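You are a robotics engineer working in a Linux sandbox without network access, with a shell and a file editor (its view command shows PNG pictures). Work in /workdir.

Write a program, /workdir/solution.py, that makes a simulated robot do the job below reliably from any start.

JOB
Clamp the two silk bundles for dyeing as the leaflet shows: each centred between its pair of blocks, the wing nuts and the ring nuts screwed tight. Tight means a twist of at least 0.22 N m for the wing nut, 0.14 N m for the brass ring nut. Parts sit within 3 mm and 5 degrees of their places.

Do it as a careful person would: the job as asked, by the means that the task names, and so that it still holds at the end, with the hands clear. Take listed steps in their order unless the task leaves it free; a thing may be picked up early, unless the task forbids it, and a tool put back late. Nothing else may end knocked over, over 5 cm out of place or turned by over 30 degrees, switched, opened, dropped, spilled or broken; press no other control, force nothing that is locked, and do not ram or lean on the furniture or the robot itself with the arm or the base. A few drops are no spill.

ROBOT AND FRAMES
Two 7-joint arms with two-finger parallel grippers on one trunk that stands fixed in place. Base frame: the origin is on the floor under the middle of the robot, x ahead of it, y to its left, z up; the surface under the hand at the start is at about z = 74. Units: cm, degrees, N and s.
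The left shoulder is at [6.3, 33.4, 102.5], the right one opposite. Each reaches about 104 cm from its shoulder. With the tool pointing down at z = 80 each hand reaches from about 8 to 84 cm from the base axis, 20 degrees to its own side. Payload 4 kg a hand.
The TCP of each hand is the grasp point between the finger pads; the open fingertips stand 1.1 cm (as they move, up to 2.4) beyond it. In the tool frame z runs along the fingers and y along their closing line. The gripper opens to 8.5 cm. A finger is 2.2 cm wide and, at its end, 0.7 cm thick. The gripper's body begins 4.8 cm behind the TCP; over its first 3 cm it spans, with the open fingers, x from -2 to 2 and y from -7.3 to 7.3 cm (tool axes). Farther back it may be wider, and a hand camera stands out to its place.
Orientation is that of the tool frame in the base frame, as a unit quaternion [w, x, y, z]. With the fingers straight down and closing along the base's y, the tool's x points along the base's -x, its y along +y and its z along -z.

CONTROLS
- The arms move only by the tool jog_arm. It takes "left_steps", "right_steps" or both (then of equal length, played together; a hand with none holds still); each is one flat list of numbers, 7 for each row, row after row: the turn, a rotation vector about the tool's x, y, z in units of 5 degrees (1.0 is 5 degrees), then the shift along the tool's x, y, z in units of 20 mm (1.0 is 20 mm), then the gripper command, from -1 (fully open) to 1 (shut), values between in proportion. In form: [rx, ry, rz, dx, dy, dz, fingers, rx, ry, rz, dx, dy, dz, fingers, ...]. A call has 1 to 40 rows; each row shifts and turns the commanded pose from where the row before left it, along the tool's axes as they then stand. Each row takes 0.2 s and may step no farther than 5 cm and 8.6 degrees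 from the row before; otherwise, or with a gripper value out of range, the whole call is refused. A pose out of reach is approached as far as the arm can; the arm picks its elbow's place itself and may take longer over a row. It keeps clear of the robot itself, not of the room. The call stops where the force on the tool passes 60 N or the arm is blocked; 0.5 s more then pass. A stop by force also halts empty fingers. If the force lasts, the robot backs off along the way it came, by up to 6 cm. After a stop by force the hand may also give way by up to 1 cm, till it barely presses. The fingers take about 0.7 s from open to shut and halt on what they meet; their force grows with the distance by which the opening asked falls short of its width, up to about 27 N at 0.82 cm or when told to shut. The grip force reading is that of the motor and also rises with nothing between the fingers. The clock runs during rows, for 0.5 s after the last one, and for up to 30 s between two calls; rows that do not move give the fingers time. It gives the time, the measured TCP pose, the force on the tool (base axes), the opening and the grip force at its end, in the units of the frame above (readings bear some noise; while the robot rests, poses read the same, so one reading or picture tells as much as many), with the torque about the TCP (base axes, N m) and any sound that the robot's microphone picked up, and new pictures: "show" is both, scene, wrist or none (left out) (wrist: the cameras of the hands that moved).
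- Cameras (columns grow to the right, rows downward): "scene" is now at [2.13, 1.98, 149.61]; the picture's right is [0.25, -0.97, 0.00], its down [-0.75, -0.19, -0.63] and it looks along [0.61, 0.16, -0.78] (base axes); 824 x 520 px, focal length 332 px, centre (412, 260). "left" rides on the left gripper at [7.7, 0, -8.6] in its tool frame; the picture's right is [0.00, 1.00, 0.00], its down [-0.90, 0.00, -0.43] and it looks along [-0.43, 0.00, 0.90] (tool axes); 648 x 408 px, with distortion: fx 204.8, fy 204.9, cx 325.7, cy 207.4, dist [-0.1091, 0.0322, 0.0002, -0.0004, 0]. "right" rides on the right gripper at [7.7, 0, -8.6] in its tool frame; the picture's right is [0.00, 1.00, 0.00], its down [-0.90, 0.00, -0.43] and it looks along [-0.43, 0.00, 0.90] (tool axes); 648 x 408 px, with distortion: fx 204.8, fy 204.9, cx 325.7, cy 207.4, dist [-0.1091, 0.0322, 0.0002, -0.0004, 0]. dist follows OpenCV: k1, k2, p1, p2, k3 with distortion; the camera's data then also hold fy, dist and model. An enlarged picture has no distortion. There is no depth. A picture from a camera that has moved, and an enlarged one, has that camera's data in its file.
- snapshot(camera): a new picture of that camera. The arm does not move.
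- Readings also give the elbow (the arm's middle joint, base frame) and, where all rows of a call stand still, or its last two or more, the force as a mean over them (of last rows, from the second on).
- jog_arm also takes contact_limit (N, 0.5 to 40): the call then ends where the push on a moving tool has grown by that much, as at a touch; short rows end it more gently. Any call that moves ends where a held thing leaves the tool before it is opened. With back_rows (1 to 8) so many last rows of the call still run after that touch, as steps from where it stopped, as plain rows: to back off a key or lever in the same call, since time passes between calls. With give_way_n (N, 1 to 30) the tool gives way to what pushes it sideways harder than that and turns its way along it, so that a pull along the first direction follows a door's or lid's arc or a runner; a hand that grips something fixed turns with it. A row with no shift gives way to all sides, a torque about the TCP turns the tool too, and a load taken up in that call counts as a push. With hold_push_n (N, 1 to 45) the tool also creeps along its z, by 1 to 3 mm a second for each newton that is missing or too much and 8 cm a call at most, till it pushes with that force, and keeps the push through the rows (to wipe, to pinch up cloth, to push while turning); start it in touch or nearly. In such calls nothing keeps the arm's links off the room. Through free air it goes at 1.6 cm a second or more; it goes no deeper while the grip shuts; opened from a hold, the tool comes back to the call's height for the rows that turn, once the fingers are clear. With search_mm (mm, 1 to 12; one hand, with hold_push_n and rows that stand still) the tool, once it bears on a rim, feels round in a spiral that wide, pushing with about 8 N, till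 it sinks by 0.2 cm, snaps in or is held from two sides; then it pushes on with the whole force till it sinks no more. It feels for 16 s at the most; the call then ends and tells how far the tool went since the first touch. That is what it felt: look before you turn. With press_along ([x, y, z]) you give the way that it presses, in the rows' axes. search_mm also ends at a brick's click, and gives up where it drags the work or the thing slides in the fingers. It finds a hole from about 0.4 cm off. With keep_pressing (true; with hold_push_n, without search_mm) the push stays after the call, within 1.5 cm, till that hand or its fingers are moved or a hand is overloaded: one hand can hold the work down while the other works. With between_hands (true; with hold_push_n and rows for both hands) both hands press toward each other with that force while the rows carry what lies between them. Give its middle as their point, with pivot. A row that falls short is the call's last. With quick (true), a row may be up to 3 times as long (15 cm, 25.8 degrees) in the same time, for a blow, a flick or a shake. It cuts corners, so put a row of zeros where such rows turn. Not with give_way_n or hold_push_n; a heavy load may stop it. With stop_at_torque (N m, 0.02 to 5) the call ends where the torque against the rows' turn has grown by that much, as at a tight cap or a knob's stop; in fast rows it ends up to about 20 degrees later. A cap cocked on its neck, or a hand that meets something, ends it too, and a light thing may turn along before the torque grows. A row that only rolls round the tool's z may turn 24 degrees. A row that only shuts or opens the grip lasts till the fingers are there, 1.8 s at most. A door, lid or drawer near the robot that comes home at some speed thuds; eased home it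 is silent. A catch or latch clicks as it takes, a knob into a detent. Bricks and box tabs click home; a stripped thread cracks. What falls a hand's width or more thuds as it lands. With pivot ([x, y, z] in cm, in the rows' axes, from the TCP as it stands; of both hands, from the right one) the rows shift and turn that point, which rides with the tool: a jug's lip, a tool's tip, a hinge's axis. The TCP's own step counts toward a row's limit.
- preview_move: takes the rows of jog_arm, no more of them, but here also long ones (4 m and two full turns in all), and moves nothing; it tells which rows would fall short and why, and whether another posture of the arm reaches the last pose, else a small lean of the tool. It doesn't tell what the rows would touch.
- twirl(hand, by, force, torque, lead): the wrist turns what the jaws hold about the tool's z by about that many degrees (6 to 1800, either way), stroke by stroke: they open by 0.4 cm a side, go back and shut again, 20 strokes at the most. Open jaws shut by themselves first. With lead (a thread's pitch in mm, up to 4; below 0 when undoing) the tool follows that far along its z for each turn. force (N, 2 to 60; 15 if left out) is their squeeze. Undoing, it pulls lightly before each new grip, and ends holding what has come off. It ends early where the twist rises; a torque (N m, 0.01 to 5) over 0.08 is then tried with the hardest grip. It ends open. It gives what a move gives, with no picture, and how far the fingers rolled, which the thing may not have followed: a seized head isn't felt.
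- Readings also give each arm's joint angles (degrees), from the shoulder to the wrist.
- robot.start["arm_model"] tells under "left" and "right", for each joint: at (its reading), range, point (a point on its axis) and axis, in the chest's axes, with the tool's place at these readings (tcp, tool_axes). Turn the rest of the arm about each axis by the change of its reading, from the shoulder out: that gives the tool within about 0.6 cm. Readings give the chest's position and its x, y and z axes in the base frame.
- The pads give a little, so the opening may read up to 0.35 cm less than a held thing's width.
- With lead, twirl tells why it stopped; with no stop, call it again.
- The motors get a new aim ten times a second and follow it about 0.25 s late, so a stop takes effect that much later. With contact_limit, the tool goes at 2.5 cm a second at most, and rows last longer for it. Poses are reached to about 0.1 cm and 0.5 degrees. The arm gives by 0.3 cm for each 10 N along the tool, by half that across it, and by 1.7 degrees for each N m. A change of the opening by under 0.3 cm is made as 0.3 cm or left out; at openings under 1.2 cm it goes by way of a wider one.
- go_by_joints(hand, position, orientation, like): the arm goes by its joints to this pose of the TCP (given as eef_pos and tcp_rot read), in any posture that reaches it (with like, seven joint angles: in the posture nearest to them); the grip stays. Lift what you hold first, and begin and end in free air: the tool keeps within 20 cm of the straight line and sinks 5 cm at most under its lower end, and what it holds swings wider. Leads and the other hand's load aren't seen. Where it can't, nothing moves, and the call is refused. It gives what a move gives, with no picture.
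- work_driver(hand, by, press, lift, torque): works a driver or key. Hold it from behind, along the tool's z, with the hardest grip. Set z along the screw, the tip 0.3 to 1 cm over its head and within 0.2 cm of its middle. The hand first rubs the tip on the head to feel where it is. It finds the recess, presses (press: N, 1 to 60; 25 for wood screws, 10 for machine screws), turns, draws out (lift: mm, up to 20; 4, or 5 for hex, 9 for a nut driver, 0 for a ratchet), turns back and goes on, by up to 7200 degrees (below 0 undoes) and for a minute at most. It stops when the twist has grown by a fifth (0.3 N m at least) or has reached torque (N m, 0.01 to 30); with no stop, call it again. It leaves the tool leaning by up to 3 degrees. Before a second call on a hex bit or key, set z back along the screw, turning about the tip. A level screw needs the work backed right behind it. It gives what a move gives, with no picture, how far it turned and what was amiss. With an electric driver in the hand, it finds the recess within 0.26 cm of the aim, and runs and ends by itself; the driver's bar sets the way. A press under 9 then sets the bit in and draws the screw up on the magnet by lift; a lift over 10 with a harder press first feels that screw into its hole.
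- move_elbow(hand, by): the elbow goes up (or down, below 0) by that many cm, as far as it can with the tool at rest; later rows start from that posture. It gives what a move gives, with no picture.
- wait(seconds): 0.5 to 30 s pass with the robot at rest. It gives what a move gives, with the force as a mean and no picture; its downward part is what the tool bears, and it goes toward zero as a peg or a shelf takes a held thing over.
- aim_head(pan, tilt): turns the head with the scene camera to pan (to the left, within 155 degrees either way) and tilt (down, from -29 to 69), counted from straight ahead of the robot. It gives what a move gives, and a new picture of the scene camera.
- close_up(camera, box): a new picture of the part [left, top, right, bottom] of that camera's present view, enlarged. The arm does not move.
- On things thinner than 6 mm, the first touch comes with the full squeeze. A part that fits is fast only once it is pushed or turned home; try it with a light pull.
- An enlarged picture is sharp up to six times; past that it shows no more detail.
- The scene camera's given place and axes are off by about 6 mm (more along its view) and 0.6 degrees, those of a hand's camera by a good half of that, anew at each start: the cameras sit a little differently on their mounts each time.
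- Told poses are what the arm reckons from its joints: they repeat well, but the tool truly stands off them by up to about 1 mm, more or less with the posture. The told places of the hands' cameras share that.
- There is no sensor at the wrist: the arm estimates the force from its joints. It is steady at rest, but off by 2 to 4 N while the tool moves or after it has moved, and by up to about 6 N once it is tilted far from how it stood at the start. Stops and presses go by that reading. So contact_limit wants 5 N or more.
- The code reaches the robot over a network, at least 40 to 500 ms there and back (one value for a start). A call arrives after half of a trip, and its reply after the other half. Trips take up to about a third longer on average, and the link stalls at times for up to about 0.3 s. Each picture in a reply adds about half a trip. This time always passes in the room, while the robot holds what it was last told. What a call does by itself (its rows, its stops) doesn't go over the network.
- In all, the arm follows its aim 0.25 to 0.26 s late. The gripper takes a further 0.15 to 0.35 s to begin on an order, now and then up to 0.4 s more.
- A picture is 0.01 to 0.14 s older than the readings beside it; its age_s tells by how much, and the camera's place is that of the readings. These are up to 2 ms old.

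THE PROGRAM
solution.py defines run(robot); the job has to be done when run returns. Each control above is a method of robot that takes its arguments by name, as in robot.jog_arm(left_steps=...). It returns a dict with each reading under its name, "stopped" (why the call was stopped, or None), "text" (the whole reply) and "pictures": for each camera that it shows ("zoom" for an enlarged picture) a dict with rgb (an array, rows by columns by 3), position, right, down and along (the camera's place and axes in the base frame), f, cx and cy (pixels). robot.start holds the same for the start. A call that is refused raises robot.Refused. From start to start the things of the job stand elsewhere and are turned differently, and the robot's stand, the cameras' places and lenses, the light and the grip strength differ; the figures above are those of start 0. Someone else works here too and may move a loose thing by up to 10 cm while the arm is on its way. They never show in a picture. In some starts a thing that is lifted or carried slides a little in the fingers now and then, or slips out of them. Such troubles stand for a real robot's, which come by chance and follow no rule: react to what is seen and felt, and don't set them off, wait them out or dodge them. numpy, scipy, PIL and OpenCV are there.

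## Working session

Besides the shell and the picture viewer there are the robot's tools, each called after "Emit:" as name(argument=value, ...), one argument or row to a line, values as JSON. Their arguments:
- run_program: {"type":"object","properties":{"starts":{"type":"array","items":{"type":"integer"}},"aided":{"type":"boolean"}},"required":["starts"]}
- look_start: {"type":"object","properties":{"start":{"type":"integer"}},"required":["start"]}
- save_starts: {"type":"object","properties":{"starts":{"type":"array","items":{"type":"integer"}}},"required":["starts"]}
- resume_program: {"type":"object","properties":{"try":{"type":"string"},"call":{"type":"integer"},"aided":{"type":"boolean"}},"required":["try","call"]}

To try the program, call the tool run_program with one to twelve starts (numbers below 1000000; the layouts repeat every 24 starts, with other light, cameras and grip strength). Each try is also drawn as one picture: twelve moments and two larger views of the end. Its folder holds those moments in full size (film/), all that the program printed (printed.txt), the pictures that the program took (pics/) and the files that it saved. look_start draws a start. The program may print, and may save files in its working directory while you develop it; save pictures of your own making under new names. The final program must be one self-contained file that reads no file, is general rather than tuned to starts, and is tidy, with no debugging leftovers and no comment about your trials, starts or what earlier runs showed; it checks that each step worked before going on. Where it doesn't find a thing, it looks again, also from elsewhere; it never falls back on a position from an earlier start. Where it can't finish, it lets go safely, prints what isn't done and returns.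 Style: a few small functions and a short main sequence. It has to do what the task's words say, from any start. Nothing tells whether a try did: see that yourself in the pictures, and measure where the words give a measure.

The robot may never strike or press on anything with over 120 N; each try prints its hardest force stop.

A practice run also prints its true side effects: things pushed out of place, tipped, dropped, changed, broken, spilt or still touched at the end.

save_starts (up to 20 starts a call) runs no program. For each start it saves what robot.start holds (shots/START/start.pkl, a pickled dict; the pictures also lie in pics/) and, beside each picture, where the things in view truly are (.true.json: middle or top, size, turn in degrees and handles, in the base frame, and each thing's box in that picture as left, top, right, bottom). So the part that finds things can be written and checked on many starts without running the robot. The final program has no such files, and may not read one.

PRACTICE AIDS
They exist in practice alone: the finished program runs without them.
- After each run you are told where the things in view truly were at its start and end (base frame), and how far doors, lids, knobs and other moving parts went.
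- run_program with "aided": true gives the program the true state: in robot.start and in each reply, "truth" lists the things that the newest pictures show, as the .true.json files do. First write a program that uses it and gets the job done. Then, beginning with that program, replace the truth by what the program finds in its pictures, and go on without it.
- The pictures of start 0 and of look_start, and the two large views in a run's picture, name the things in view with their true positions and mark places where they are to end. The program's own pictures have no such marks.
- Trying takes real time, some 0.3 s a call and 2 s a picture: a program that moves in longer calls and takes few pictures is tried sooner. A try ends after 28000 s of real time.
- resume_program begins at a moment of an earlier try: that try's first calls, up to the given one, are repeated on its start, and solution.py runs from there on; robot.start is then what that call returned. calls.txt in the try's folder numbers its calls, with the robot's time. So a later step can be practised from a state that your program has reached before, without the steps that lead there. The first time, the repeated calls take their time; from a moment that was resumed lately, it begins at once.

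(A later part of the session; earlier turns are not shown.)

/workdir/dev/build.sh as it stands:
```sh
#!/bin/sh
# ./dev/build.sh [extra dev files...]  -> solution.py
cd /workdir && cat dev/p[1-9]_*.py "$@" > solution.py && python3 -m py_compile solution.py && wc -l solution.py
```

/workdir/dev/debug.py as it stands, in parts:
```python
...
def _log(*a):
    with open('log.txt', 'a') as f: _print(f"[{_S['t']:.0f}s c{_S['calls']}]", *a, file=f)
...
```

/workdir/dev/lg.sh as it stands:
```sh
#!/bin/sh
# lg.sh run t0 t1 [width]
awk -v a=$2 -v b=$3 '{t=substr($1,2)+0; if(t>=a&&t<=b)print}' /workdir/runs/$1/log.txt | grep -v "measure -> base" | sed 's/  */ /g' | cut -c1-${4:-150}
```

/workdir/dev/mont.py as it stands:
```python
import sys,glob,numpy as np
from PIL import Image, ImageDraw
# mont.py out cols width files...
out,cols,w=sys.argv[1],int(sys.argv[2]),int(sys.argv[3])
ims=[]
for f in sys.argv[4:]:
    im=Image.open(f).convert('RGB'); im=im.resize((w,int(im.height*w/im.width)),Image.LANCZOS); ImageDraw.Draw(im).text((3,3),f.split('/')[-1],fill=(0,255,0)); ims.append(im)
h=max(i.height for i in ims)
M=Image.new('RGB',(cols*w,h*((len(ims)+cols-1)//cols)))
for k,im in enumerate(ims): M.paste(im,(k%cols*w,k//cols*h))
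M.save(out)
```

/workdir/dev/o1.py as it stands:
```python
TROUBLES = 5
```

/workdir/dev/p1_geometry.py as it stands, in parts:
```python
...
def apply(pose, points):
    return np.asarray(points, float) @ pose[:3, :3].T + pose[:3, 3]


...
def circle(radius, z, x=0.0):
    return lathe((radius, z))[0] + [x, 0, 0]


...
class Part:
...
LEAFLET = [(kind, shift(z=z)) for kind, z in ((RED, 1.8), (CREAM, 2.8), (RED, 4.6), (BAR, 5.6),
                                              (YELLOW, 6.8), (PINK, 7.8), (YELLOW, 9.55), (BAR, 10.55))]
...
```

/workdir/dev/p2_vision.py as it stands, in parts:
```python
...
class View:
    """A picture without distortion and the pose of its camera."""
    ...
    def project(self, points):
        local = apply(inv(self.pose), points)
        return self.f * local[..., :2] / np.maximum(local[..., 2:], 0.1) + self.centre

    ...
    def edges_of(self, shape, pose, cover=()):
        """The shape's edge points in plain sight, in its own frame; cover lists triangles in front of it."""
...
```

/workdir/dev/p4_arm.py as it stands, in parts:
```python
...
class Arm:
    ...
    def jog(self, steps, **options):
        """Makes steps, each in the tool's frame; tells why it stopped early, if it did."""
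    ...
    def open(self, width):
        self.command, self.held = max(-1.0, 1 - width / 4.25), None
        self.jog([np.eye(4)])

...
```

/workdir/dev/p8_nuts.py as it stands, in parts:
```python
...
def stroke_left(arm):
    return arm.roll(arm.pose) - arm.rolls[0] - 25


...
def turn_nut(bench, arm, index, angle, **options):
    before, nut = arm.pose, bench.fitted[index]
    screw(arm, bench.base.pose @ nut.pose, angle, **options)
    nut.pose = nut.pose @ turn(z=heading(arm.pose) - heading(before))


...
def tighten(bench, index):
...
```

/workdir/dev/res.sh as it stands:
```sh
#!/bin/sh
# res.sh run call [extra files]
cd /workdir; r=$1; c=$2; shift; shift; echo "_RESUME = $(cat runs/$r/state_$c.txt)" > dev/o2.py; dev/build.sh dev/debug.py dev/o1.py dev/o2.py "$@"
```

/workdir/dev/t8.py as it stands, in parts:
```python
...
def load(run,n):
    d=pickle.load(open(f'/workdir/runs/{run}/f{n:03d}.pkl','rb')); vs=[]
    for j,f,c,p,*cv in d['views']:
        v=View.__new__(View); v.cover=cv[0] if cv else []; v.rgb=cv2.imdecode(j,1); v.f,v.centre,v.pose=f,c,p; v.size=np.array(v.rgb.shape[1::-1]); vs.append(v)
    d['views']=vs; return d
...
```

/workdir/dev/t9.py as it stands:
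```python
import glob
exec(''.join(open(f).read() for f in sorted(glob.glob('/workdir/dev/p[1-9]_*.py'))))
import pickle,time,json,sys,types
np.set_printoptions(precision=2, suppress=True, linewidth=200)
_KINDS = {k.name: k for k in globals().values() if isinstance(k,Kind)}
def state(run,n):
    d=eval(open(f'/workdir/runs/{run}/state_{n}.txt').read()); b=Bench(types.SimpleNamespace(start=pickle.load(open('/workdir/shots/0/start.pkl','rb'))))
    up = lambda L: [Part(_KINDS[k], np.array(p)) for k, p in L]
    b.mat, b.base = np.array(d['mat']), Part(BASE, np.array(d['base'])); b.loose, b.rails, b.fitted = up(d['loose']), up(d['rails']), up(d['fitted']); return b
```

View /tmp/m.png

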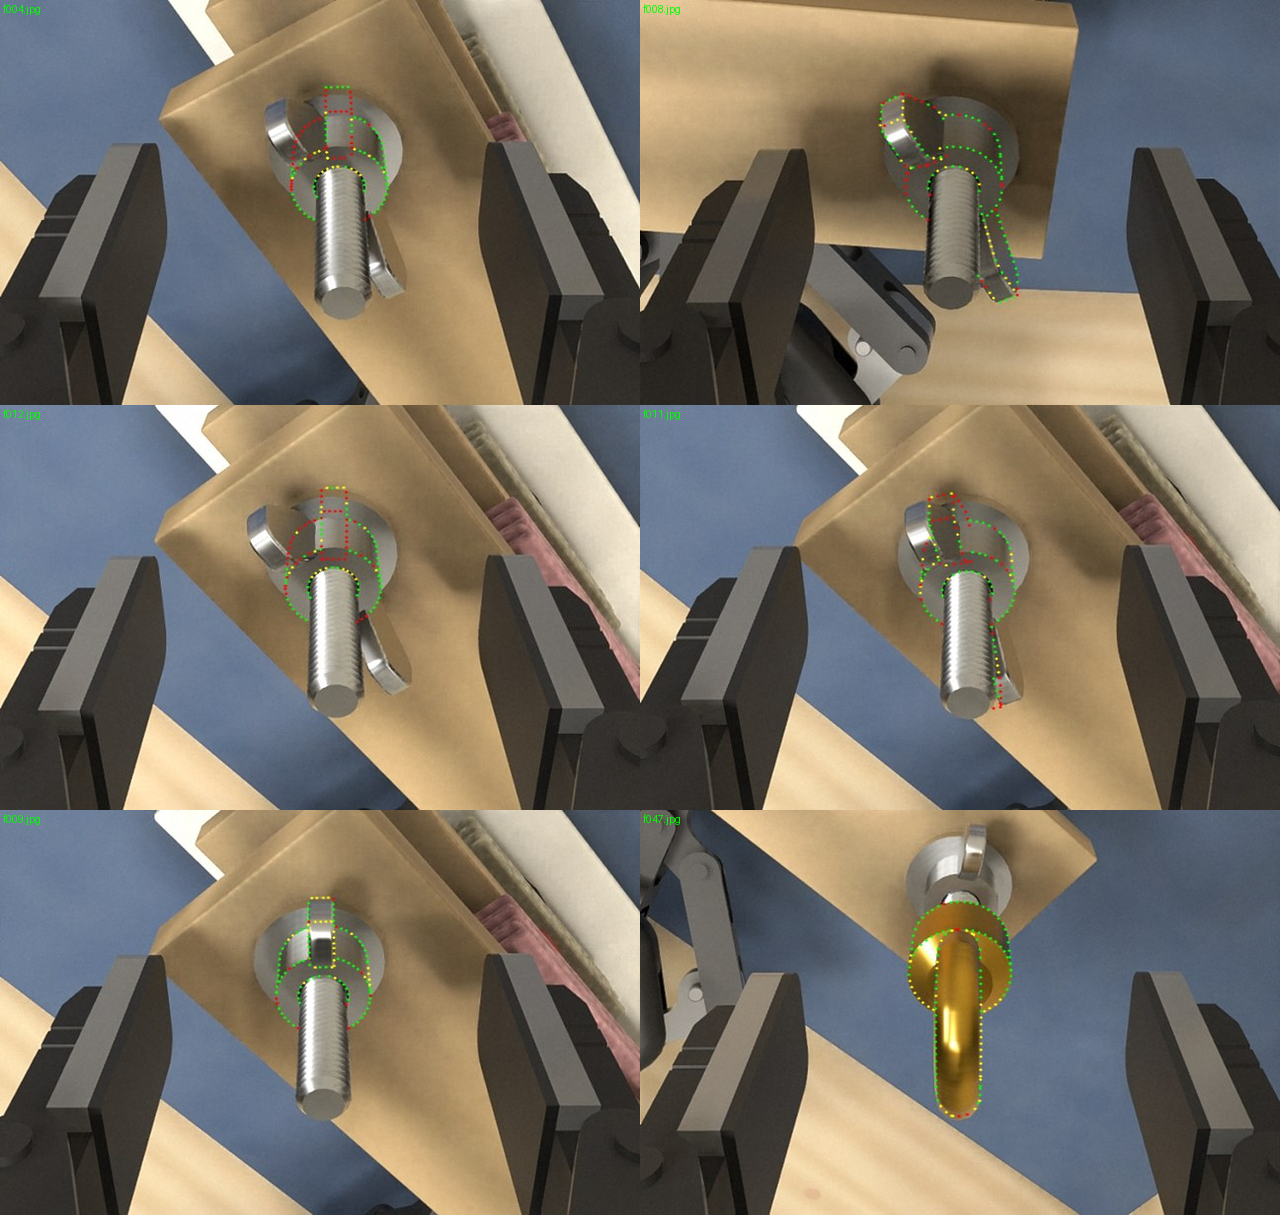

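```bash
cd /workdir; cat > dev/raw.py <<'EOF'
import pickle,cv2,numpy as np,sys
# raw.py cols width run:n ...
cols,w=int(sys.argv[1]),int(sys.argv[2]); ims=[]
for a in sys.argv[3:]:
    r,n=a.split(':'); d=pickle.load(open(f'/workdir/runs/{r}/f{int(n):03d}.pkl','rb'))
    ims.append(cv2.resize(cv2.imdecode(d['views'][0][0],1)[...,::-1],(w,int(w*.632))))
while len(ims)%cols: ims.append(0*ims[0])
cv2.imwrite('/tmp/m.png',np.vstack([np.hstack(ims[i:i+cols]) for i in range(0,len(ims),cols)]))
EOF
python3 dev/raw.py 2 640 021_start251:226 021_start251:443 021_start244:219 021_start244:411
```

```text
(no output)
```

View /tmp/m.png

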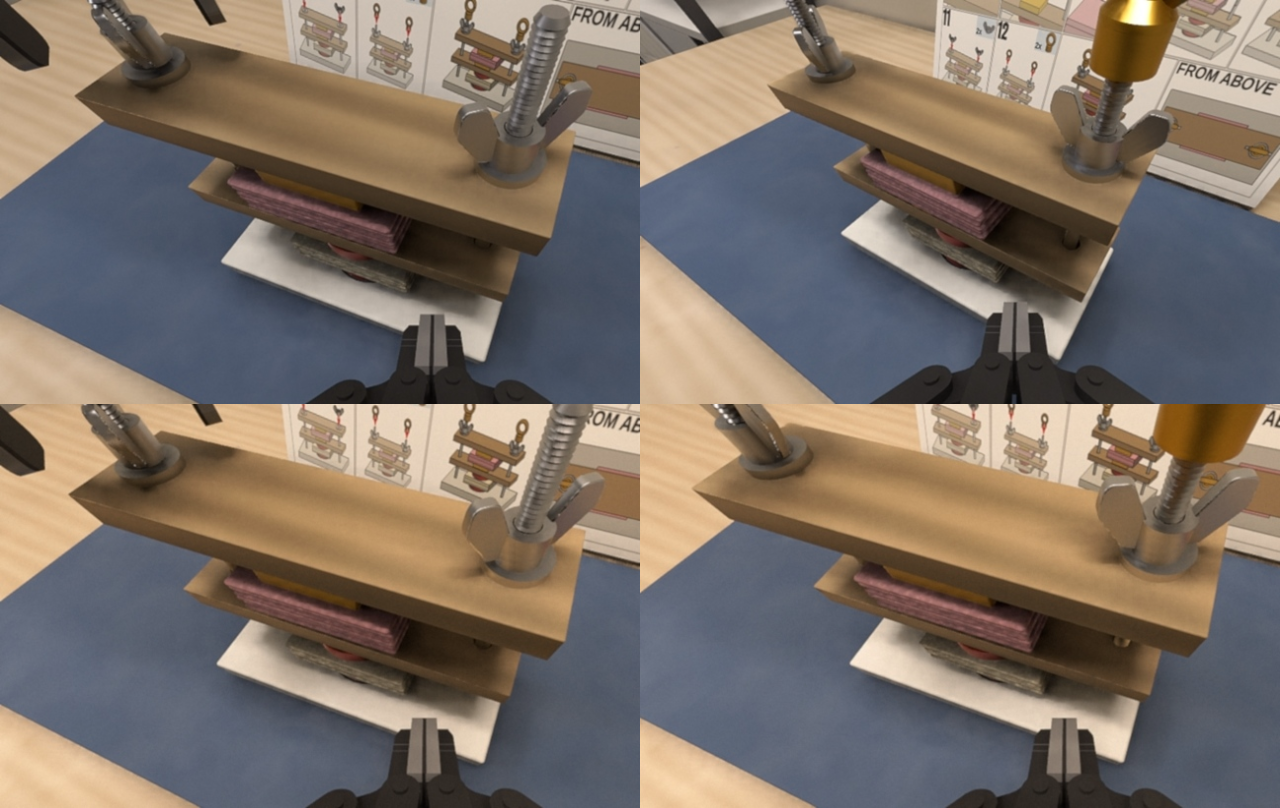

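```bash
cd /workdir; ls runs/021_start244/state* | sed 's/.*state_//' | sort -n | tr '\n' ' '; grep -n "twist_home -> True" runs/021_start244/log.txt | cut -c1-30; cat > dev/e10.py <<'EOF'
_LAST = 0
def _AFTER(b):
    def tw(bench, arm, index):
        out = [f'pre {arm.twist:.2f}']; w0 = LEAFLET[index][0].grips[0].width
        while stroke_left(arm) > 0 and arm.width < w0 + 0.2:
            turn_nut(bench, arm, index, 5); t = arm.twist
            arm.jog([np.eye(4)] * 4)
            out.append(f'{t:.2f},{arm.twist:.2f}/{arm.width:.2f}')
        _log('TW', index, ' '.join(out)); return arm.width >= w0 + 0.2
    globals()['twist_home'] = tw
    for i in 11, 10, 11, 10:
        tighten(b, i)
        r = b.robot.snapshot(camera='scene')
        _log('TRUTH', [(t['name'][:8], t.get('middle'), t.get('turn') or t.get('turn_deg')) for t in r['truth'] if 'shirt' not in t['name']])
    _log('TRUTHN', [t for t in r['truth'] if 'wing' in t['name']])
EOF
```

```text
17.txt 47.txt 82.txt 120.txt 150.txt 180.txt 215.txt 266.txt 294.txt 322.txt 343.txt 458.txt 552.txt 680.txt 778.txt 910.txt 934.txt 1068.txt 403:[1057s c644] twist_home ->
419:[1111s c675] twist_home ->
562:[1490s c905] twist_home ->
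710:[1870s c1099] twist_home -
```

```bash
cd /workdir; dev/res.sh 021_start244 680 dev/e10.py
```

```text
1425 solution.py
```

Emit:
resume_program(
  try="runs/021_start244",
  call=680,
  aided=true,
)

```text
start 244: the program ran to its end; ended at 1436 s after 201 calls; force stops 0; side effects: none; picture: runs/022_start244/film.png
truly, at the start (base frame, cm): clamp base middle [64.5, 6.5, 82.7], turned -90.0 degrees; red round block middle [77.5, -11.0, 75.4], turned 90.0 degrees; red round block middle [69.7, -19.3, 75.4], turned -148.0 degrees; cream silk bundle middle [57.5, 24.0, 75.8], turned 93.0 degrees; clamp bar middle [77.5, 29.0, 75.5], turned 90.0 degrees; yellow square block middle [77.5, -21.0, 75.4], turned 90.0 degrees; yellow square block middle [68.0, -11.0, 75.4], turned 90.0 degrees; pink silk bundle middle [57.5, 35.2, 75.8], turned 88.0 degrees; clamp bar middle [68.0, 29.0, 75.5], turned 90.0 degrees; steel washer middle [77.5, 10.5, 75.8], turned 90.0 degrees; steel washer middle [77.5, 2.5, 75.8], turned 90.0 degrees; wing nut middle [62.1, -11.9, 75.8], turned 137.0 degrees; brass ring nut middle [61.9, -19.6, 77.0], turned -164.0 degrees; wing nut middle [55.5, -10.5, 75.8], turned 90.0 degrees; brass ring nut middle [55.5, -20.5, 77.0], turned 90.0 degrees; blue work board middle [67.0, 6.5, 74.8], turned -90.0 degrees
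truly, at the end (base frame, cm): clamp base middle [64.8, 6.3, 82.7], turned -89.0 degrees; red round block middle [64.9, 6.3, 80.0], turned -72.0 degrees; cream silk bundle middle [64.8, 6.3, 78.6], turned 91.0 degrees; clamp bar middle [64.8, 6.2, 86.0], turned 91.0 degrees; yellow square block middle [64.9, 6.3, 85.0], turned -179.0 degrees; pink silk bundle middle [64.9, 6.4, 83.6], turned -89.0 degrees; clamp bar middle [64.9, 6.3, 81.1], turned 91.0 degrees; steel washer middle [65.0, -1.2, 86.8], turned 46.0 degrees; steel washer middle [64.7, 13.8, 86.8], turned 90.0 degrees; wing nut middle [65.0, -1.2, 87.9], turned -86.0 degrees; brass ring nut middle [62.0, -19.6, 77.0], turned -164.0 degrees; wing nut middle [64.7, 13.8, 87.9], turned 23.0 degrees; brass ring nut middle [55.6, -20.5, 77.0], turned 90.0 degrees; blue work board middle [67.1, 6.5, 74.8], turned -90.0 degrees; clamp leaflet middle [94.0, 6.5, 87.3], turned -90.0 degrees
[1128s] The clamp is built and tight.
[1436s] END real 2123
```

```bash
cd /workdir; grep "TW\|regrip\|wing s=\|TRUTHN\|base s=" runs/022_start244/log.txt | cut -c1-700
```

```text
[1135s c8]   fit1 base s=0.52 at [64.92  6.42 74.81] y91.6 t0.1 d 0.19 0.07 -0.02 r 0.0 -0.1 0.0
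[1146s c12]   fit2 base s=0.45 at [64.8   6.21 74.85] y91.4 t0.2 d -0.19 -0.16 0.03 r -0.0 0.2 -0.2
[1155s c19]   fit3 base s=0.46 at [64.94  6.43 74.8 ] y91.6 t0.3 d 0.26 0.02 -0.04 r -0.1 -0.3 0.1
[1155s c19]   fit4 wing s=0.21 at [64.69 13.93 86.89] y50.7 t0.3 d 0.00 -0.02 -0.06 r -0.0 -0.0 11.5
[1155s c19]   fit5 wing s=0.24 at [64.69 13.93 86.9 ] y55.5 t0.3 d 0.00 -0.02 -0.05 r 0.0 -0.0 1.3
[1155s c19]   fit6 wing s=0.33 at [64.69 13.93 86.89] y82.0 t0.3 d -0.00 -0.02 -0.06 r -0.0 0.0 12.8
[1155s c19]   fit7 wing s=0.32 at [64.69 13.93 86.89] y82.0 t0.3 d -0.00 -0.02 -0.06 r 0.0 -0.0 -2.2
[1155s c19]   fit8 wing s=0.31 at [64.69 13.93 86.89] y82.4 t0.3 d 0.00 -0.02 -0.05 r 0.0 0.0 -16.8
[1164s c25] regrip -> 11 height 0.006 w 1.61 real 1503
[1209s c61] TW 11 pre -0.08 0.03,0.02/1.61 -0.03,-0.06/1.56 -0.16,-0.18/1.56 -0.04,-0.09/1.48 0.09,0.02/1.48 0.54,0.32/1.56 0.59,0.32/1.61 0.60,0.48/1.61 0.57,0.42/1.61 0.70,0.41/1.61 0.66,0.36/1.64 0.64,0.59/1.64 0.84,0.63/1.64 0.89,0.69/1.69 0.89,0.67/1.72 0.87,0.71/1.77 0.89,0.70/1.79 1.02,0.75/1.85
[1231s c73]   fit9 base s=0.60 at [64.88  6.22 74.88] y91.5 t0.1 d -0.22 0.05 0.08 r -0.1 0.1 -0.1
[1242s c77]   fit10 base s=0.50 at [64.87  6.44 74.86] y91.7 t0.1 d -0.06 0.22 -0.02 r 0.1 0.0 0.2
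[1250s c84]   fit11 base s=0.44 at [64.9   6.23 74.85] y91.5 t0.2 d -0.21 -0.04 -0.00 r -0.1 -0.0 -0.2
[1250s c84]   fit12 wing s=0.22 at [65.07 -1.33 86.92] y-100.9 t0.2 d 0.00 -0.01 -0.01 r -0.0 0.0 5.3
[1250s c84]   fit13 wing s=0.25 at [65.08 -1.33 86.92] y-93.0 t0.2 d 0.00 -0.01 -0.00 r -0.0 -0.0 -1.8
[1250s c84]   fit14 wing s=0.33 at [65.08 -1.33 86.92] y-63.5 t0.2 d 0.00 -0.01 0.00 r -0.0 -0.0 12.7
[1250s c84]   fit15 wing s=0.33 at [65.08 -1.33 86.92] y-63.5 t0.2 d 0.00 -0.01 0.00 r 0.0 0.0 -2.2
[1250s c84]   fit16 wing s=0.18 at [65.07 -1.33 86.91] y-48.8 t0.2 d 0.00 -0.01 -0.01 r 0.0 -0.0 -2.5
[1256s c87] regrip -> 10 height 0.015 w 1.61 real 1693
[1282s c107] TW 10 pre -0.08 -0.01,-0.07/1.61 -0.17,-0.20/1.56 -0.15,-0.20/1.51 -0.18,-0.22/1.48 0.14,0.11/1.48 0.72,0.46/1.61 0.71,0.44/1.61 0.90,0.63/1.64 0.92,0.70/1.72 0.70,0.57/1.85
[1305s c119]   fit17 base s=0.50 at [64.92  6.43 74.85] y91.3 t0.2 d 0.01 0.20 -0.00 r 0.2 -0.0 -0.2
[1315s c123]   fit18 base s=0.47 at [64.77  6.15 74.91] y91.1 t0.3 d -0.25 -0.21 0.06 r -0.1 0.3 -0.2
[1323s c130]   fit19 base s=0.42 at [64.91  6.4  74.85] y91.2 t0.2 d 0.14 0.26 -0.06 r 0.2 -0.0 0.1
[1323s c130]   fit20 wing s=0.20 at [64.75 13.9  86.93] y-7.3 t0.2 d -0.00 0.00 -0.01 r 0.0 -0.0 9.9
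[1323s c130]   fit21 wing s=0.23 at [64.75 13.9  86.93] y-0.7 t0.2 d -0.00 0.00 -0.01 r -0.0 -0.0 1.5
[1323s c130]   fit22 wing s=0.31 at [64.75 13.9  86.94] y25.9 t0.2 d -0.00 -0.00 -0.00 r 0.0 0.0 13.1
[1323s c130]   fit23 wing s=0.32 at [64.75 13.9  86.94] y25.9 t0.2 d -0.00 -0.00 -0.00 r 0.0 0.0 -1.9
[1323s c130]   fit24 wing s=0.17 at [64.75 13.9  86.93] y36.5 t0.2 d -0.00 0.00 -0.01 r -0.0 -0.0 -6.3
[1331s c134] regrip -> 11 height 0.003 w 1.61 real 1835
[1351s c150] TW 11 pre -0.11 -0.08,-0.08/1.61 -0.09,-0.14/1.56 -0.12,-0.14/1.51 -0.04,-0.09/1.48 0.05,-0.04/1.48 0.64,0.34/1.61 0.80,0.62/1.79 0.90,0.59/2.00
[1375s c162]   fit25 base s=0.53 at [64.88  6.17 74.9 ] y91.2 t0.2 d -0.23 -0.05 0.05 r -0.2 0.1 0.0
[1386s c166]   fit26 base s=0.43 at [64.85  6.4  74.86] y91.5 t0.1 d -0.07 0.22 -0.04 r 0.1 0.1 0.2
[1394s c173]   fit27 base s=0.41 at [64.87  6.23 74.92] y91.2 t0.2 d -0.15 -0.08 0.06 r -0.2 0.1 -0.2
[1394s c173]   fit28 wing s=0.25 at [65.01 -1.28 87.02] y-119.0 t0.2 d -0.00 0.00 0.01 r -0.0 -0.0 6.0
[1394s c173]   fit29 wing s=0.25 at [65.01 -1.28 87.03] y-110.5 t0.2 d -0.00 0.00 0.01 r 0.0 -0.0 -0.5
[1394s c173]   fit30 wing s=0.24 at [65.01 -1.28 87.03] y-91.9 t0.2 d -0.00 0.00 0.01 r -0.0 -0.0 3.1
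[1394s c173]   fit31 wing s=0.32 at [65.01 -1.28 87.03] y-80.0 t0.2 d -0.00 0.00 0.01 r -0.0 0.0 -0.0
[1394s c173]   fit32 wing s=0.32 at [65.01 -1.28 87.03] y-79.8 t0.2 d -0.00 0.00 0.01 r -0.0 0.0 -14.8
[1403s c179] regrip -> 10 height 0.029 w 1.61 real 2018
[1423s c195] TW 10 pre -0.04 0.06,0.03/1.61 -0.09,-0.13/1.56 -0.10,-0.19/1.51 -0.05,-0.10/1.48 0.09,0.10/1.48 0.75,0.56/1.61 0.88,0.63/1.77 0.94,0.63/1.85
[1436s c201] TRUTHN [{'name': 'wing nut', 'centre': [65.0, -1.2, 87.9], 'size': [4.0, 1.6, 1.9], 'yaw': -86.0, 'tilt': 0, 'foot_top_z': [86.9, 88.9]}, {'name': 'wing nut', 'centre': [64.7, 13.8, 87.9], 'size': [4.0, 1.6, 1.9], 'yaw': 23.0, 'tilt': 0, 'foot_top_z': [86.9, 88.8]}]
```

```bash
cd /workdir; cat runs/021_*/log.txt runs/022*/log.txt | grep ">>" | sed 's/^[^>]*>>//; s/[0-9.]\+/N/g' | cut -c1-170 | sort | uniq -c | sort -rn | head -20; dev/lg.sh 021_start251 100 186 130; dev/lg.sh 021_start249 90 175 130
```

```text
[110s c53] fit16 bundle s=0.69 at [57.54 23.93 74.88] y93.2 t0.3 d 0.05 0.07 0.07 r 0.3 0.0 0.2
[110s c53] measure -> in base 17.37 6.92 0.06 r -0.3 -0.1 3.2
[119s c58] take -> True w 5.36
[124s c61] fit17 bundle s=0.40 at [64.5 6.53 93.1 ] y89.7 t0.4 d 0.09 0.02 0.00 r 0.0 -0.0 -0.1
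[124s c61] fit18 bundle s=0.57 at [64.46 6.59 93.23] y90.2 t3.4 d 0.09 0.01 -0.03 r -0.5 3.6 0.4
[124s c61] fit19 bundle s=0.58 at [64.45 6.59 93.23] y90.3 t3.5 d 0.09 0.01 -0.03 r -0.6 3.6 0.4
[124s c62] fit20 base s=0.65 at [64.54 6.44 74.89] y90.1 t0.0 d 0.12 0.08 0.05 r 0.0 0.0 0.1
[124s c62] ### Trouble: the cream bundle has slid too far in the fingers
[133s c65] fit21 bundle s=0.43 at [56.9 21.42 79.31] y-134.0 t0.3 d 0.05 0.01 -0.00 r 0.0 0.0 0.6
[133s c65] fit22 bundle s=0.52 at [56.9 21.46 79.2 ] y-134.5 t2.9 d 0.02 0.01 0.00 r 0.2 -2.7 0.1
[133s c65] fit23 bundle s=0.52 at [56.9 21.46 79.19] y-134.5 t2.9 d 0.02 0.01 0.00 r 0.2 -2.8 0.1
[142s c69] plan STATE n=1
[142s c69] take cream bundle left at [56.78 21.38 74.81] grasp [-2.5 0. 2.6] lean 0 roll 57>-63 real 183
[149s c73] fit24 bundle s=0.69 at [56.71 21.36 74.9 ] y-135.3 t0.1 d -0.06 0.04 0.09 r -0.1 -0.0 -0.7
[149s c73] measure -> in base 14.93 7.81 0.01 r 0.0 0.1 134.6
[157s c78] take -> True w 5.36
[163s c81] fit25 bundle s=0.41 at [64.59 6.46 93.03] y89.9 t0.2 d 0.02 0.02 0.00 r 0.0 -0.0 -0.3
[163s c81] fit26 bundle s=0.58 at [64.56 6.52 93.17] y90.3 t4.0 d 0.02 0.01 -0.04 r -0.1 3.8 0.1
[163s c81] fit27 bundle s=0.48 at [64.57 6.43 93.17] y90.1 t1.4 d 0.07 -0.00 0.08 r 0.3 1.2 -0.1
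[163s c82] fit28 base s=0.62 at [64.56 6.42 74.87] y90.1 t0.1 d 0.02 0.02 -0.02 r 0.0 0.1 0.0
[172s c85] fit29 bundle s=0.49 at [64.61 6.42 79.66] y89.8 t0.4 d 0.00 0.01 0.00 r 0.0 0.0 0.0
[172s c85] fit30 bundle s=0.50 at [64.61 6.42 79.63] y89.8 t0.1 d 0.00 0.01 -0.02 r -0.1 -0.5 0.0
[172s c85] fit31 bundle s=0.49 at [64.61 6.42 79.62] y89.8 t0.1 d 0.00 0.01 -0.02 r -0.1 -0.4 0.0
[172s c86] fit32 base s=0.45 at [64.57 6.4 75.03] y90.1 t0.4 d 0.02 0.01 0.16 r 0.1 0.4 -0.0
[185s c95] fit33 base s=0.64 at [64.58 6.44 74.88] y90.2 t0.2 d -0.04 0.01 -0.15 r 0.0 0.2 0.1
[185s c96] fit34 bundle s=0.48 at [64.64 6.37 77.78] y89.6 t0.2 d 0.06 0.06 0.10 r 0.0 -0.0 -0.5
[185s c96] measure -> in base -0.06 -0.06 2.90 r -0.0 0.0 -0.5
[185s c96] plan STATE n=2
[185s c96] take red block right at [ 68.16 -20.25 74.81] grasp [-0.02 -0.01 2.45] lean 10 roll 3>12 real 235
[94s c47] fit16 bundle s=0.62 at [53.42 32.21 74.88] y159.9 t0.4 d 0.06 -0.11 0.14 r -0.0 -0.4 -0.2
[94s c47] measure -> in base 15.73 5.90 0.02 r -0.4 0.5 69.9
[105s c57] take -> True w 5.24
[109s c60] fit17 bundle s=0.27 at [59.58 16.16 92.99] y90.0 t0.2 d 0.28 0.18 -0.00 r 0.0 0.0 0.1
[109s c60] fit18 bundle s=0.51 at [59.41 16.37 92.32] y90.1 t0.6 d 0.07 0.00 -0.66 r 0.0 -0.3 0.1
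[109s c60] fit19 bundle s=0.51 at [59.41 16.37 92.32] y90.1 t0.5 d 0.07 0.01 -0.67 r 0.1 -0.3 0.1
[109s c61] fit20 base s=0.62 at [59.32 16.45 74.8 ] y90.0 t0.1 d 0.04 0.00 -0.03 r -0.1 -0.0 -0.0
[109s c61] ### Trouble: the cream bundle has slid too far in the fingers
[117s c64] fit21 bundle s=0.51 at [54.1 34.57 79.15] y179.7 t0.2 d -0.00 -0.00 -0.00 r -0.0 0.0 0.0
[117s c64] fit22 bundle s=0.52 at [54.11 34.56 79.17] y179.8 t0.4 d 0.00 -0.00 0.01 r -0.1 -0.3 0.0
[117s c64] fit23 bundle s=0.52 at [54.11 34.56 79.17] y179.8 t0.4 d 0.00 -0.00 0.01 r -0.1 -0.3 0.0
[124s c68] plan STATE n=1
[124s c68] take cream bundle left at [54.18 34.56 74.75] grasp [-2.5 0. 2.6] lean 0 roll -1>-70 real 175
[131s c72] fit24 bundle s=0.24 at [53.54 36.4 75.14] y179.2 t1.7 d -0.64 1.84 0.38 r -0.3 -1.7 -0.8
[131s c72] measure -> None
[131s c72] ### Trouble: the cream bundle is not where it was
[139s c79] search -> [('red bl', 64.0, -12.0, 74.8, 0), ('washer', 72.4, 20.5, 75.6, 0), ('yellow', 62.9, -1.0, 74.8, 0), ('clamp 
[139s c79] plan STATE n=1
[139s c79] take cream bundle left at [53.37 37.59 74.73] grasp [-0. 0. 2.02] lean 0 roll 84>2 RELAY [49.18 31.56] real 203
[161s c83] fit25 bundle s=0.55 at [53.37 37.39 74.83] y-1.0 t0.6 d -0.21 -0.00 0.10 r 0.1 0.6 -0.1
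[161s c83] measure -> in base 20.94 5.95 0.02 r -0.4 0.4 -91.0
[172s c92] take -> True w 7.4
```

```bash
cd /workdir; for s in 241 243 244 246 250 251 253 255; do echo -n "$s: "; grep -A3 "take -> True" runs/021_start$s/log.txt | grep -B1 "bundle" | awk '/take/{printf "| w%s ",$7} /bundle/{printf "%s(z%s p%s) ",$5,$(NF-4),$(NF-1)}'; echo; done; python3 dev/mont.py /tmp/m.png 2 640 runs/021_start251/f017.jpg runs/021_start251/f018.jpg runs/021_start251/f021.jpg runs/021_start251/f029.jpg
```

```text
241: | w5.28 s=0.46(z-0.00 p0.0) s=0.59(z-0.15 p3.2) s=0.58(z-0.15 p3.2) | w5.25 s=0.52(z0.00 p-0.0) s=0.53(z0.03 p-0.4) s=0.52(z0.02 p0.2) 
243: | w5.29 s=0.46(z-0.00 p0.0) s=0.57(z-0.13 p2.3) s=0.57(z-0.13 p2.3) | w5.29 s=0.44(z0.00 p0.0) s=0.51(z-0.04 p-0.9) s=0.50(z-0.04 p-0.9) 
244: | w5.33 s=0.36(z-0.00 p0.0) s=0.55(z0.09 p3.1) s=0.55(z0.09 p3.1) | w5.33 s=0.39(z0.00 p-0.0) s=0.50(z0.04 p-1.2) s=0.50(z0.04 p-1.2) 
246: | w5.28 s=0.39(z0.00 p0.0) s=0.45(z-0.04 p2.8) s=0.41(z0.10 p-0.6) | w5.28 s=0.45(z0.00 p0.0) s=0.52(z-0.03 p-0.5) s=0.52(z-0.03 p-0.4) 
250: | w5.28 s=0.51(z0.00 p0.0) s=0.59(z-0.11 p3.0) s=0.50(z0.03 p0.1) | w5.28 s=0.53(z-0.00 p-0.0) s=0.54(z0.03 p-0.4) s=0.54(z0.03 p-0.4) 
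251: | w5.36 s=0.40(z0.00 p-0.0) s=0.57(z-0.03 p3.6) s=0.58(z-0.03 p3.6) | w5.36 s=0.41(z0.00 p-0.0) s=0.58(z-0.04 p3.8) s=0.48(z0.08 p1.2) | w5.36 s=0.37(z0.00 p-0.0) s=0.47(z0.07 p-1.1) s=0.47(z0.06 p-1.0) 
253: | w5.26 s=0.45(z0.00 p-0.0) s=0.58(z-0.11 p2.9) s=0.46(z0.00 p0.9) | w5.26 s=0.49(z0.00 p0.0) s=0.51(z0.00 p-0.8) s=0.51(z0.00 p-0.8) 
255: | w5.32 s=0.34(z0.00 p0.0) s=0.52(z0.04 p-1.9) s=0.52(z0.04 p-1.9) | w5.32 s=0.32(z-0.00 p0.0) s=0.54(z0.12 p2.9) s=0.47(z0.12 p5.6) | w5.32 s=0.40(z-0.00 p-0.0) s=0.50(z0.06 p-1.5) s=0.50(z0.06 p-1.5) 
```

View /tmp/m.png

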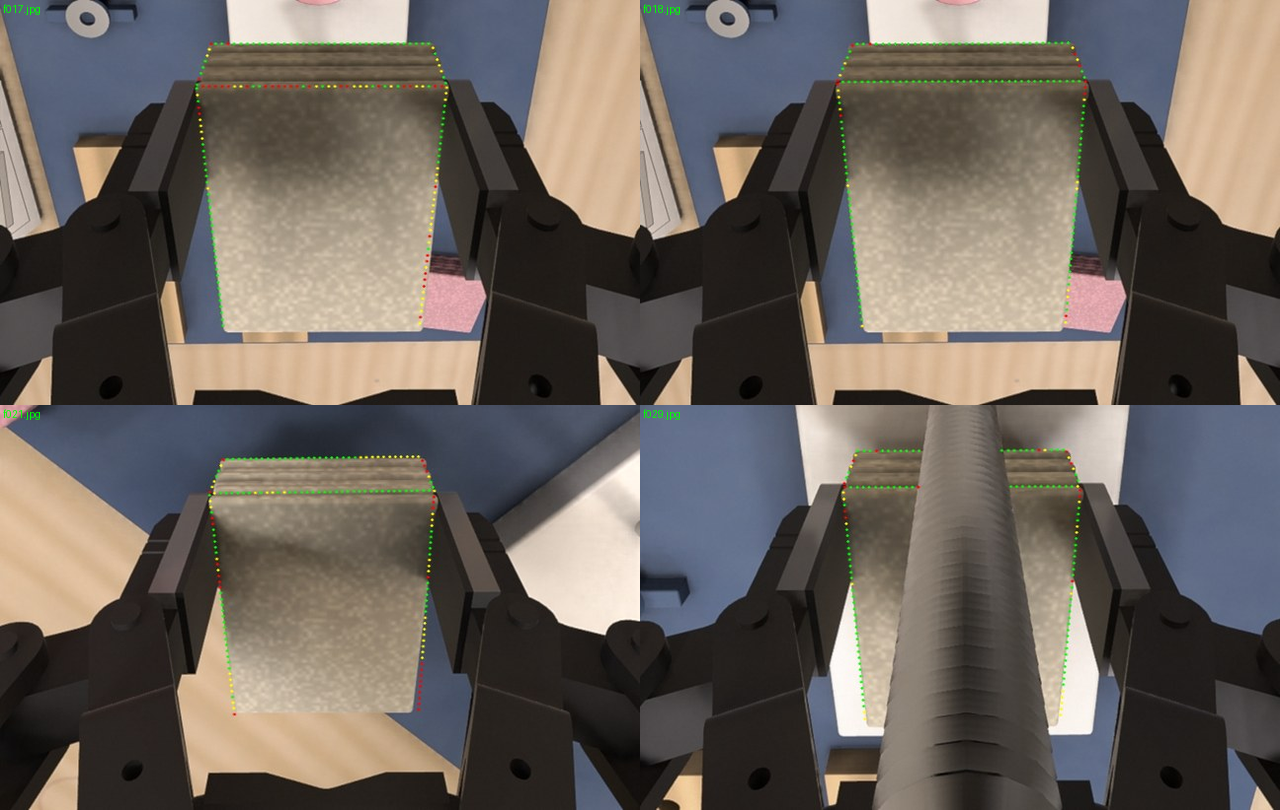

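```bash
cd /workdir; cat > dev/t10.py <<'EOF'
exec(open('/workdir/dev/t9.py').read())
def load(run,n):
    d=pickle.load(open(f'/workdir/runs/{run}/f{n:03d}.pkl','rb')); vs=[]
    for j,f,c,p,*cv in d['views']:
        v=View.__new__(View); v.cover=cv[0] if cv else []; v.rgb=cv2.imdecode(j,1); v.f,v.centre,v.pose=f,c,p; v.size=np.array(v.rgb.shape[1::-1]); vs.append(v)
    d['views']=vs; return d
def draw(v,items,crop=None,w=640):
    im=cv2.resize(v.rgb[...,::-1],None,fx=2,fy=2,interpolation=cv2.INTER_CUBIC); im=(255*(im/255.)**.7).astype(np.uint8)
    for shape,pose,cover in items:
        P,D=v.edges_of(shape,pose,cover)
        for p in (v.project(apply(pose,P))[::3]*2+.5 if len(P) else []): cv2.circle(im,tuple(int(round(q)) for q in p*16),16,(0,255,0),-1,cv2.LINE_AA,4)
    if crop is not None:
        px=v.project(crop)*2; c=(px.min(0)+px.max(0))/2; h=max((px.max(0)-px.min(0))*[1,1/.632])*.6
        im=cv2.getRectSubPix(im,(int(2*h),int(2*h*.632)),tuple(c))
    return cv2.resize(im,(w,int(w*.632)),interpolation=cv2.INTER_AREA)
def sheet(ims,cols):
    while len(ims)%cols: ims.append(0*ims[0])
    cv2.imwrite('/tmp/m.png',np.vstack([np.hstack(ims[i:i+cols]) for i in range(0,len(ims),cols)]))
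EOF
cat > /tmp/t.py <<'EOF'
exec(open('/workdir/dev/t10.py').read())
ims=[]
for run,n in ('021_start251',226),('021_start251',443),('021_start251',343),('021_start244',411):
    d=load(run,n); v=d['views'][0]; B=d['pose']
    parts=[Part(k,B@p) for k,p in LEAFLET[:8]]
    ims.append(draw(v,[(p.kind.shape,p.pose,[q.triangles for q in parts if q is not p]) for p in parts[:3]],np.r_[parts[1].corners,parts[0].corners]))
sheet(ims,2)
EOF
python3 /tmp/t.py
```

```text
(no output)
```

View /tmp/m.png

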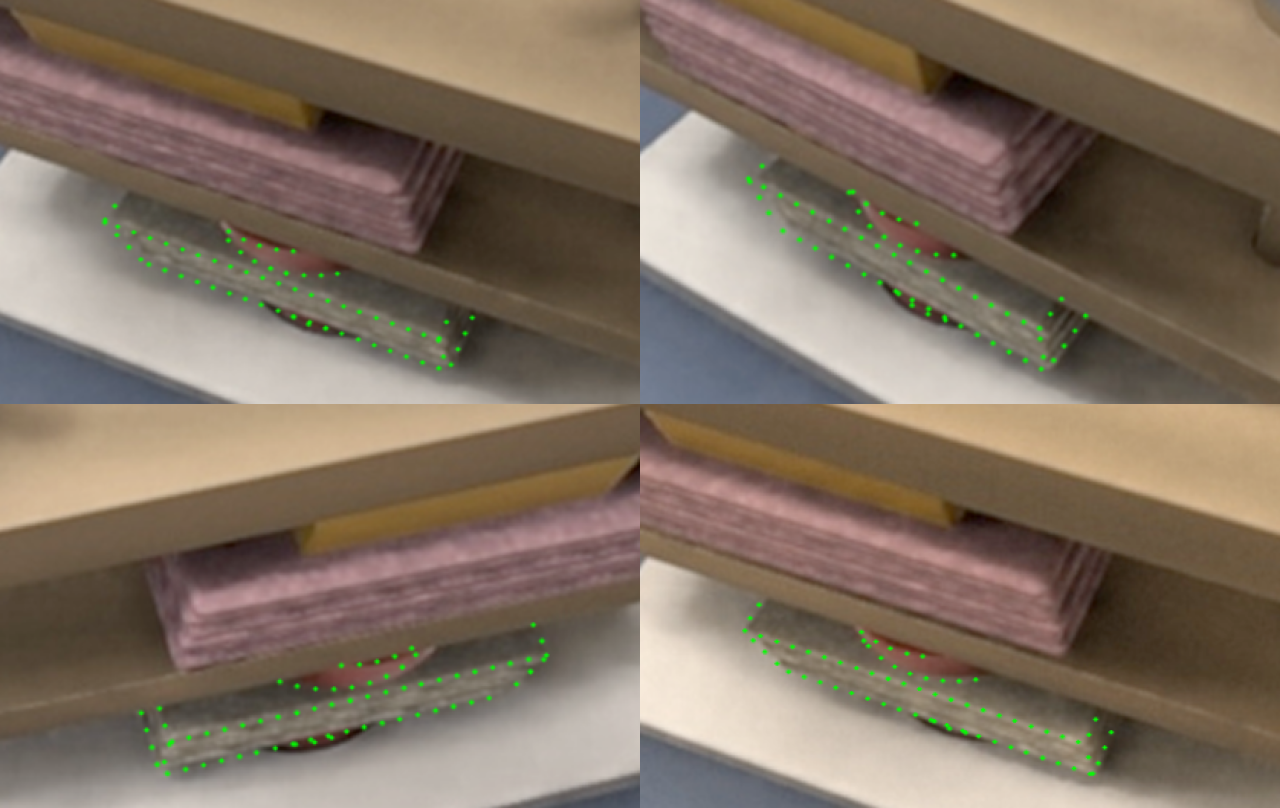

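```bash
cd /workdir; dev/lg.sh 021_start253 1490 1535 170 | grep -v "ring s=0.[01]"; dev/lg.sh 021_start253 250 290 120;  dev/lg.sh 021_start250 500 590 120 | tail -14; python3 dev/mont.py /tmp/m.png 2 640 $(dev/lg.sh 021_start253 1490 1535 | grep -o "fit[0-9]*" | sed -n '1p;2p;5p;7p' | sed 's/fit/runs\/021_start253\/f/; s/$/.jpg/')
```

```text
[1496s c859] plan STATE n=13
[1496s c859] take ring nut left at [ 55.78 -15.59 74.7 ] grasp [-0. -0. 4.19] lean 0 roll -45>-73 real 2046
[1502s c863] fit327 ring s=0.63 at [ 55.88 -15.38 74.81] y89.9 t0.8 d -0.21 0.10 0.11 r 0.1 0.8 -0.6
[1502s c863] measure -> in base -26.89 4.97 0.09 r -0.1 -0.8 -2.6
[1513s c871] take -> True w 0.68
[1518s c874] fit328 ring s=0.55 at [59.28 20.95 92.62] y91.8 t0.1 d -0.14 0.02 -0.15 r -0.0 0.0 -0.7
[1518s c874] fit329 ring s=0.58 at [59.27 20.98 92.54] y93.0 t0.8 d -0.19 -0.01 -0.23 r 0.6 -0.4 0.6
[1518s c874] fit330 ring s=0.58 at [59.27 20.98 92.54] y93.2 t0.8 d -0.18 -0.01 -0.23 r 0.6 -0.4 0.7
[1518s c875] fit331 base s=0.51 at [59.7 11.53 74.72] y92.5 t0.1 d 0.17 0.02 -0.00 r -0.1 0.1 0.0
[1527s c880] jog l [59.32, 18.83, 94.51] F [-3.1, -0.8, 4.3] Mz 0.19 w 0.68 j [1, 40, -25, 71, 16, 72, 99] 
[1534s c884] fit332 base s=0.62 at [59.44 11.9 74.62] y90.5 t0.3 d 0.14 0.43 -0.10 r 0.3 -0.1 -2.0
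[1534s c884] fit333 ring s=-0.00 at [59.52 19.32 89.75] y24.3 t0.3 d 0.00 -0.12 -0.33 r -0.0 0.0 -12.6
[1534s c884] fit334 ring s=-0.00 at [59.6 19.26 89.94] y52.6 t0.3 d 0.00 -0.22 -0.14 r 0.0 -0.0 0.7
[1534s c884] measure -> None
[1534s c884] ### Trouble: the ring nut is not to be seen on its rod
[251s c142] fit45 yellow s=0.79 at [64.13 -5.7 74.79] y52.8 t0.2 d -0.01 0.08 0.08 r 0.1 0.2 -0.0
[251s c142] measure -> in base -17.14 -4.84 -0.00 r 0.0 -0.2 -37.1
[264s c151] ### Trouble: the fingers have not closed on the yellow block
[268s c153] plan STATE n=4
[268s c153] take yellow block left at [64.13 -5.7 74.79] grasp [ 0. -0. 2.39] lean 0 roll -3>-68 real 321
[274s c157] fit46 yellow s=0.02 at [63.94 -3.24 75.78] y58.0 t1.8 d -1.64 1.84 1.00 r 0.6 1.7 5.2
[274s c157] measure -> None
[274s c157] ### Trouble: the yellow block is not where it was
[279s c159] plan STATE n=4
[279s c159] take yellow block right at [ 74.05 -14.29 74.71] grasp [0. 0.02 2.48] lean 5 roll -58>51 real 332
[544s c323] fit94 washer s=0.57 at [77.4 2.44 75.77] y0.0 t3.1 d 0.01 0.03 0.04 r 0.2 3.1 0.0
[544s c323] measure -> in base -4.03 -12.97 0.79 r 2.5 2.0 -90.1
[554s c330] take -> True w 2.41
[558s c333] fit95 washer s=0.46 at [62.97 14.02 93.39] y0.3 t0.5 d -0.05 -0.00 -0.03 r -0.0 0.0 0.3
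[558s c333] fit96 washer s=0.50 at [63.02 14.03 93.52] y0.2 t2.7 d -0.02 -0.01 0.12 r 1.5 -2.7 0.3
[558s c333] fit97 washer s=0.50 at [63.02 14.03 93.52] y1.1 t3.0 d -0.02 -0.00 0.12 r 2.1 -2.7 1.1
[558s c334] fit98 base s=0.48 at [64.39 6.41 74.99] y90.0 t0.2 d -0.03 -0.03 -0.04 r -0.0 0.2 -0.1
[570s c341] fit99 base s=0.55 at [64.42 6.42 75.03] y90.1 t0.2 d 0.03 0.01 0.04 r -0.1 0.2 0.0
[570s c342] fit100 washer s=0.41 at [64.41 14.02 86.77] y0.1 t0.2 d -0.03 0.03 -0.01 r 0.0 0.0 0.0
[570s c342] measure -> in base 7.58 0.03 11.75 r -0.0 0.0 -90.0
[570s c342] plan STATE n=10
[570s c342] take wing nut left at [ 61.02 -10.65 74.93] grasp [-0. -0. 2.7] lean 0 roll -52>-59 real 642
[581s c346] fit101 wing s=0.53 at [ 60.99 -10.5 75. ] y90.5 t1.3 d -0.15 -0.03 0.07 r -0.4 1.2 1.0
[581s c346] measure -> in base -16.91 3.45 -0.07 r 0.2 -1.3 0.4
```

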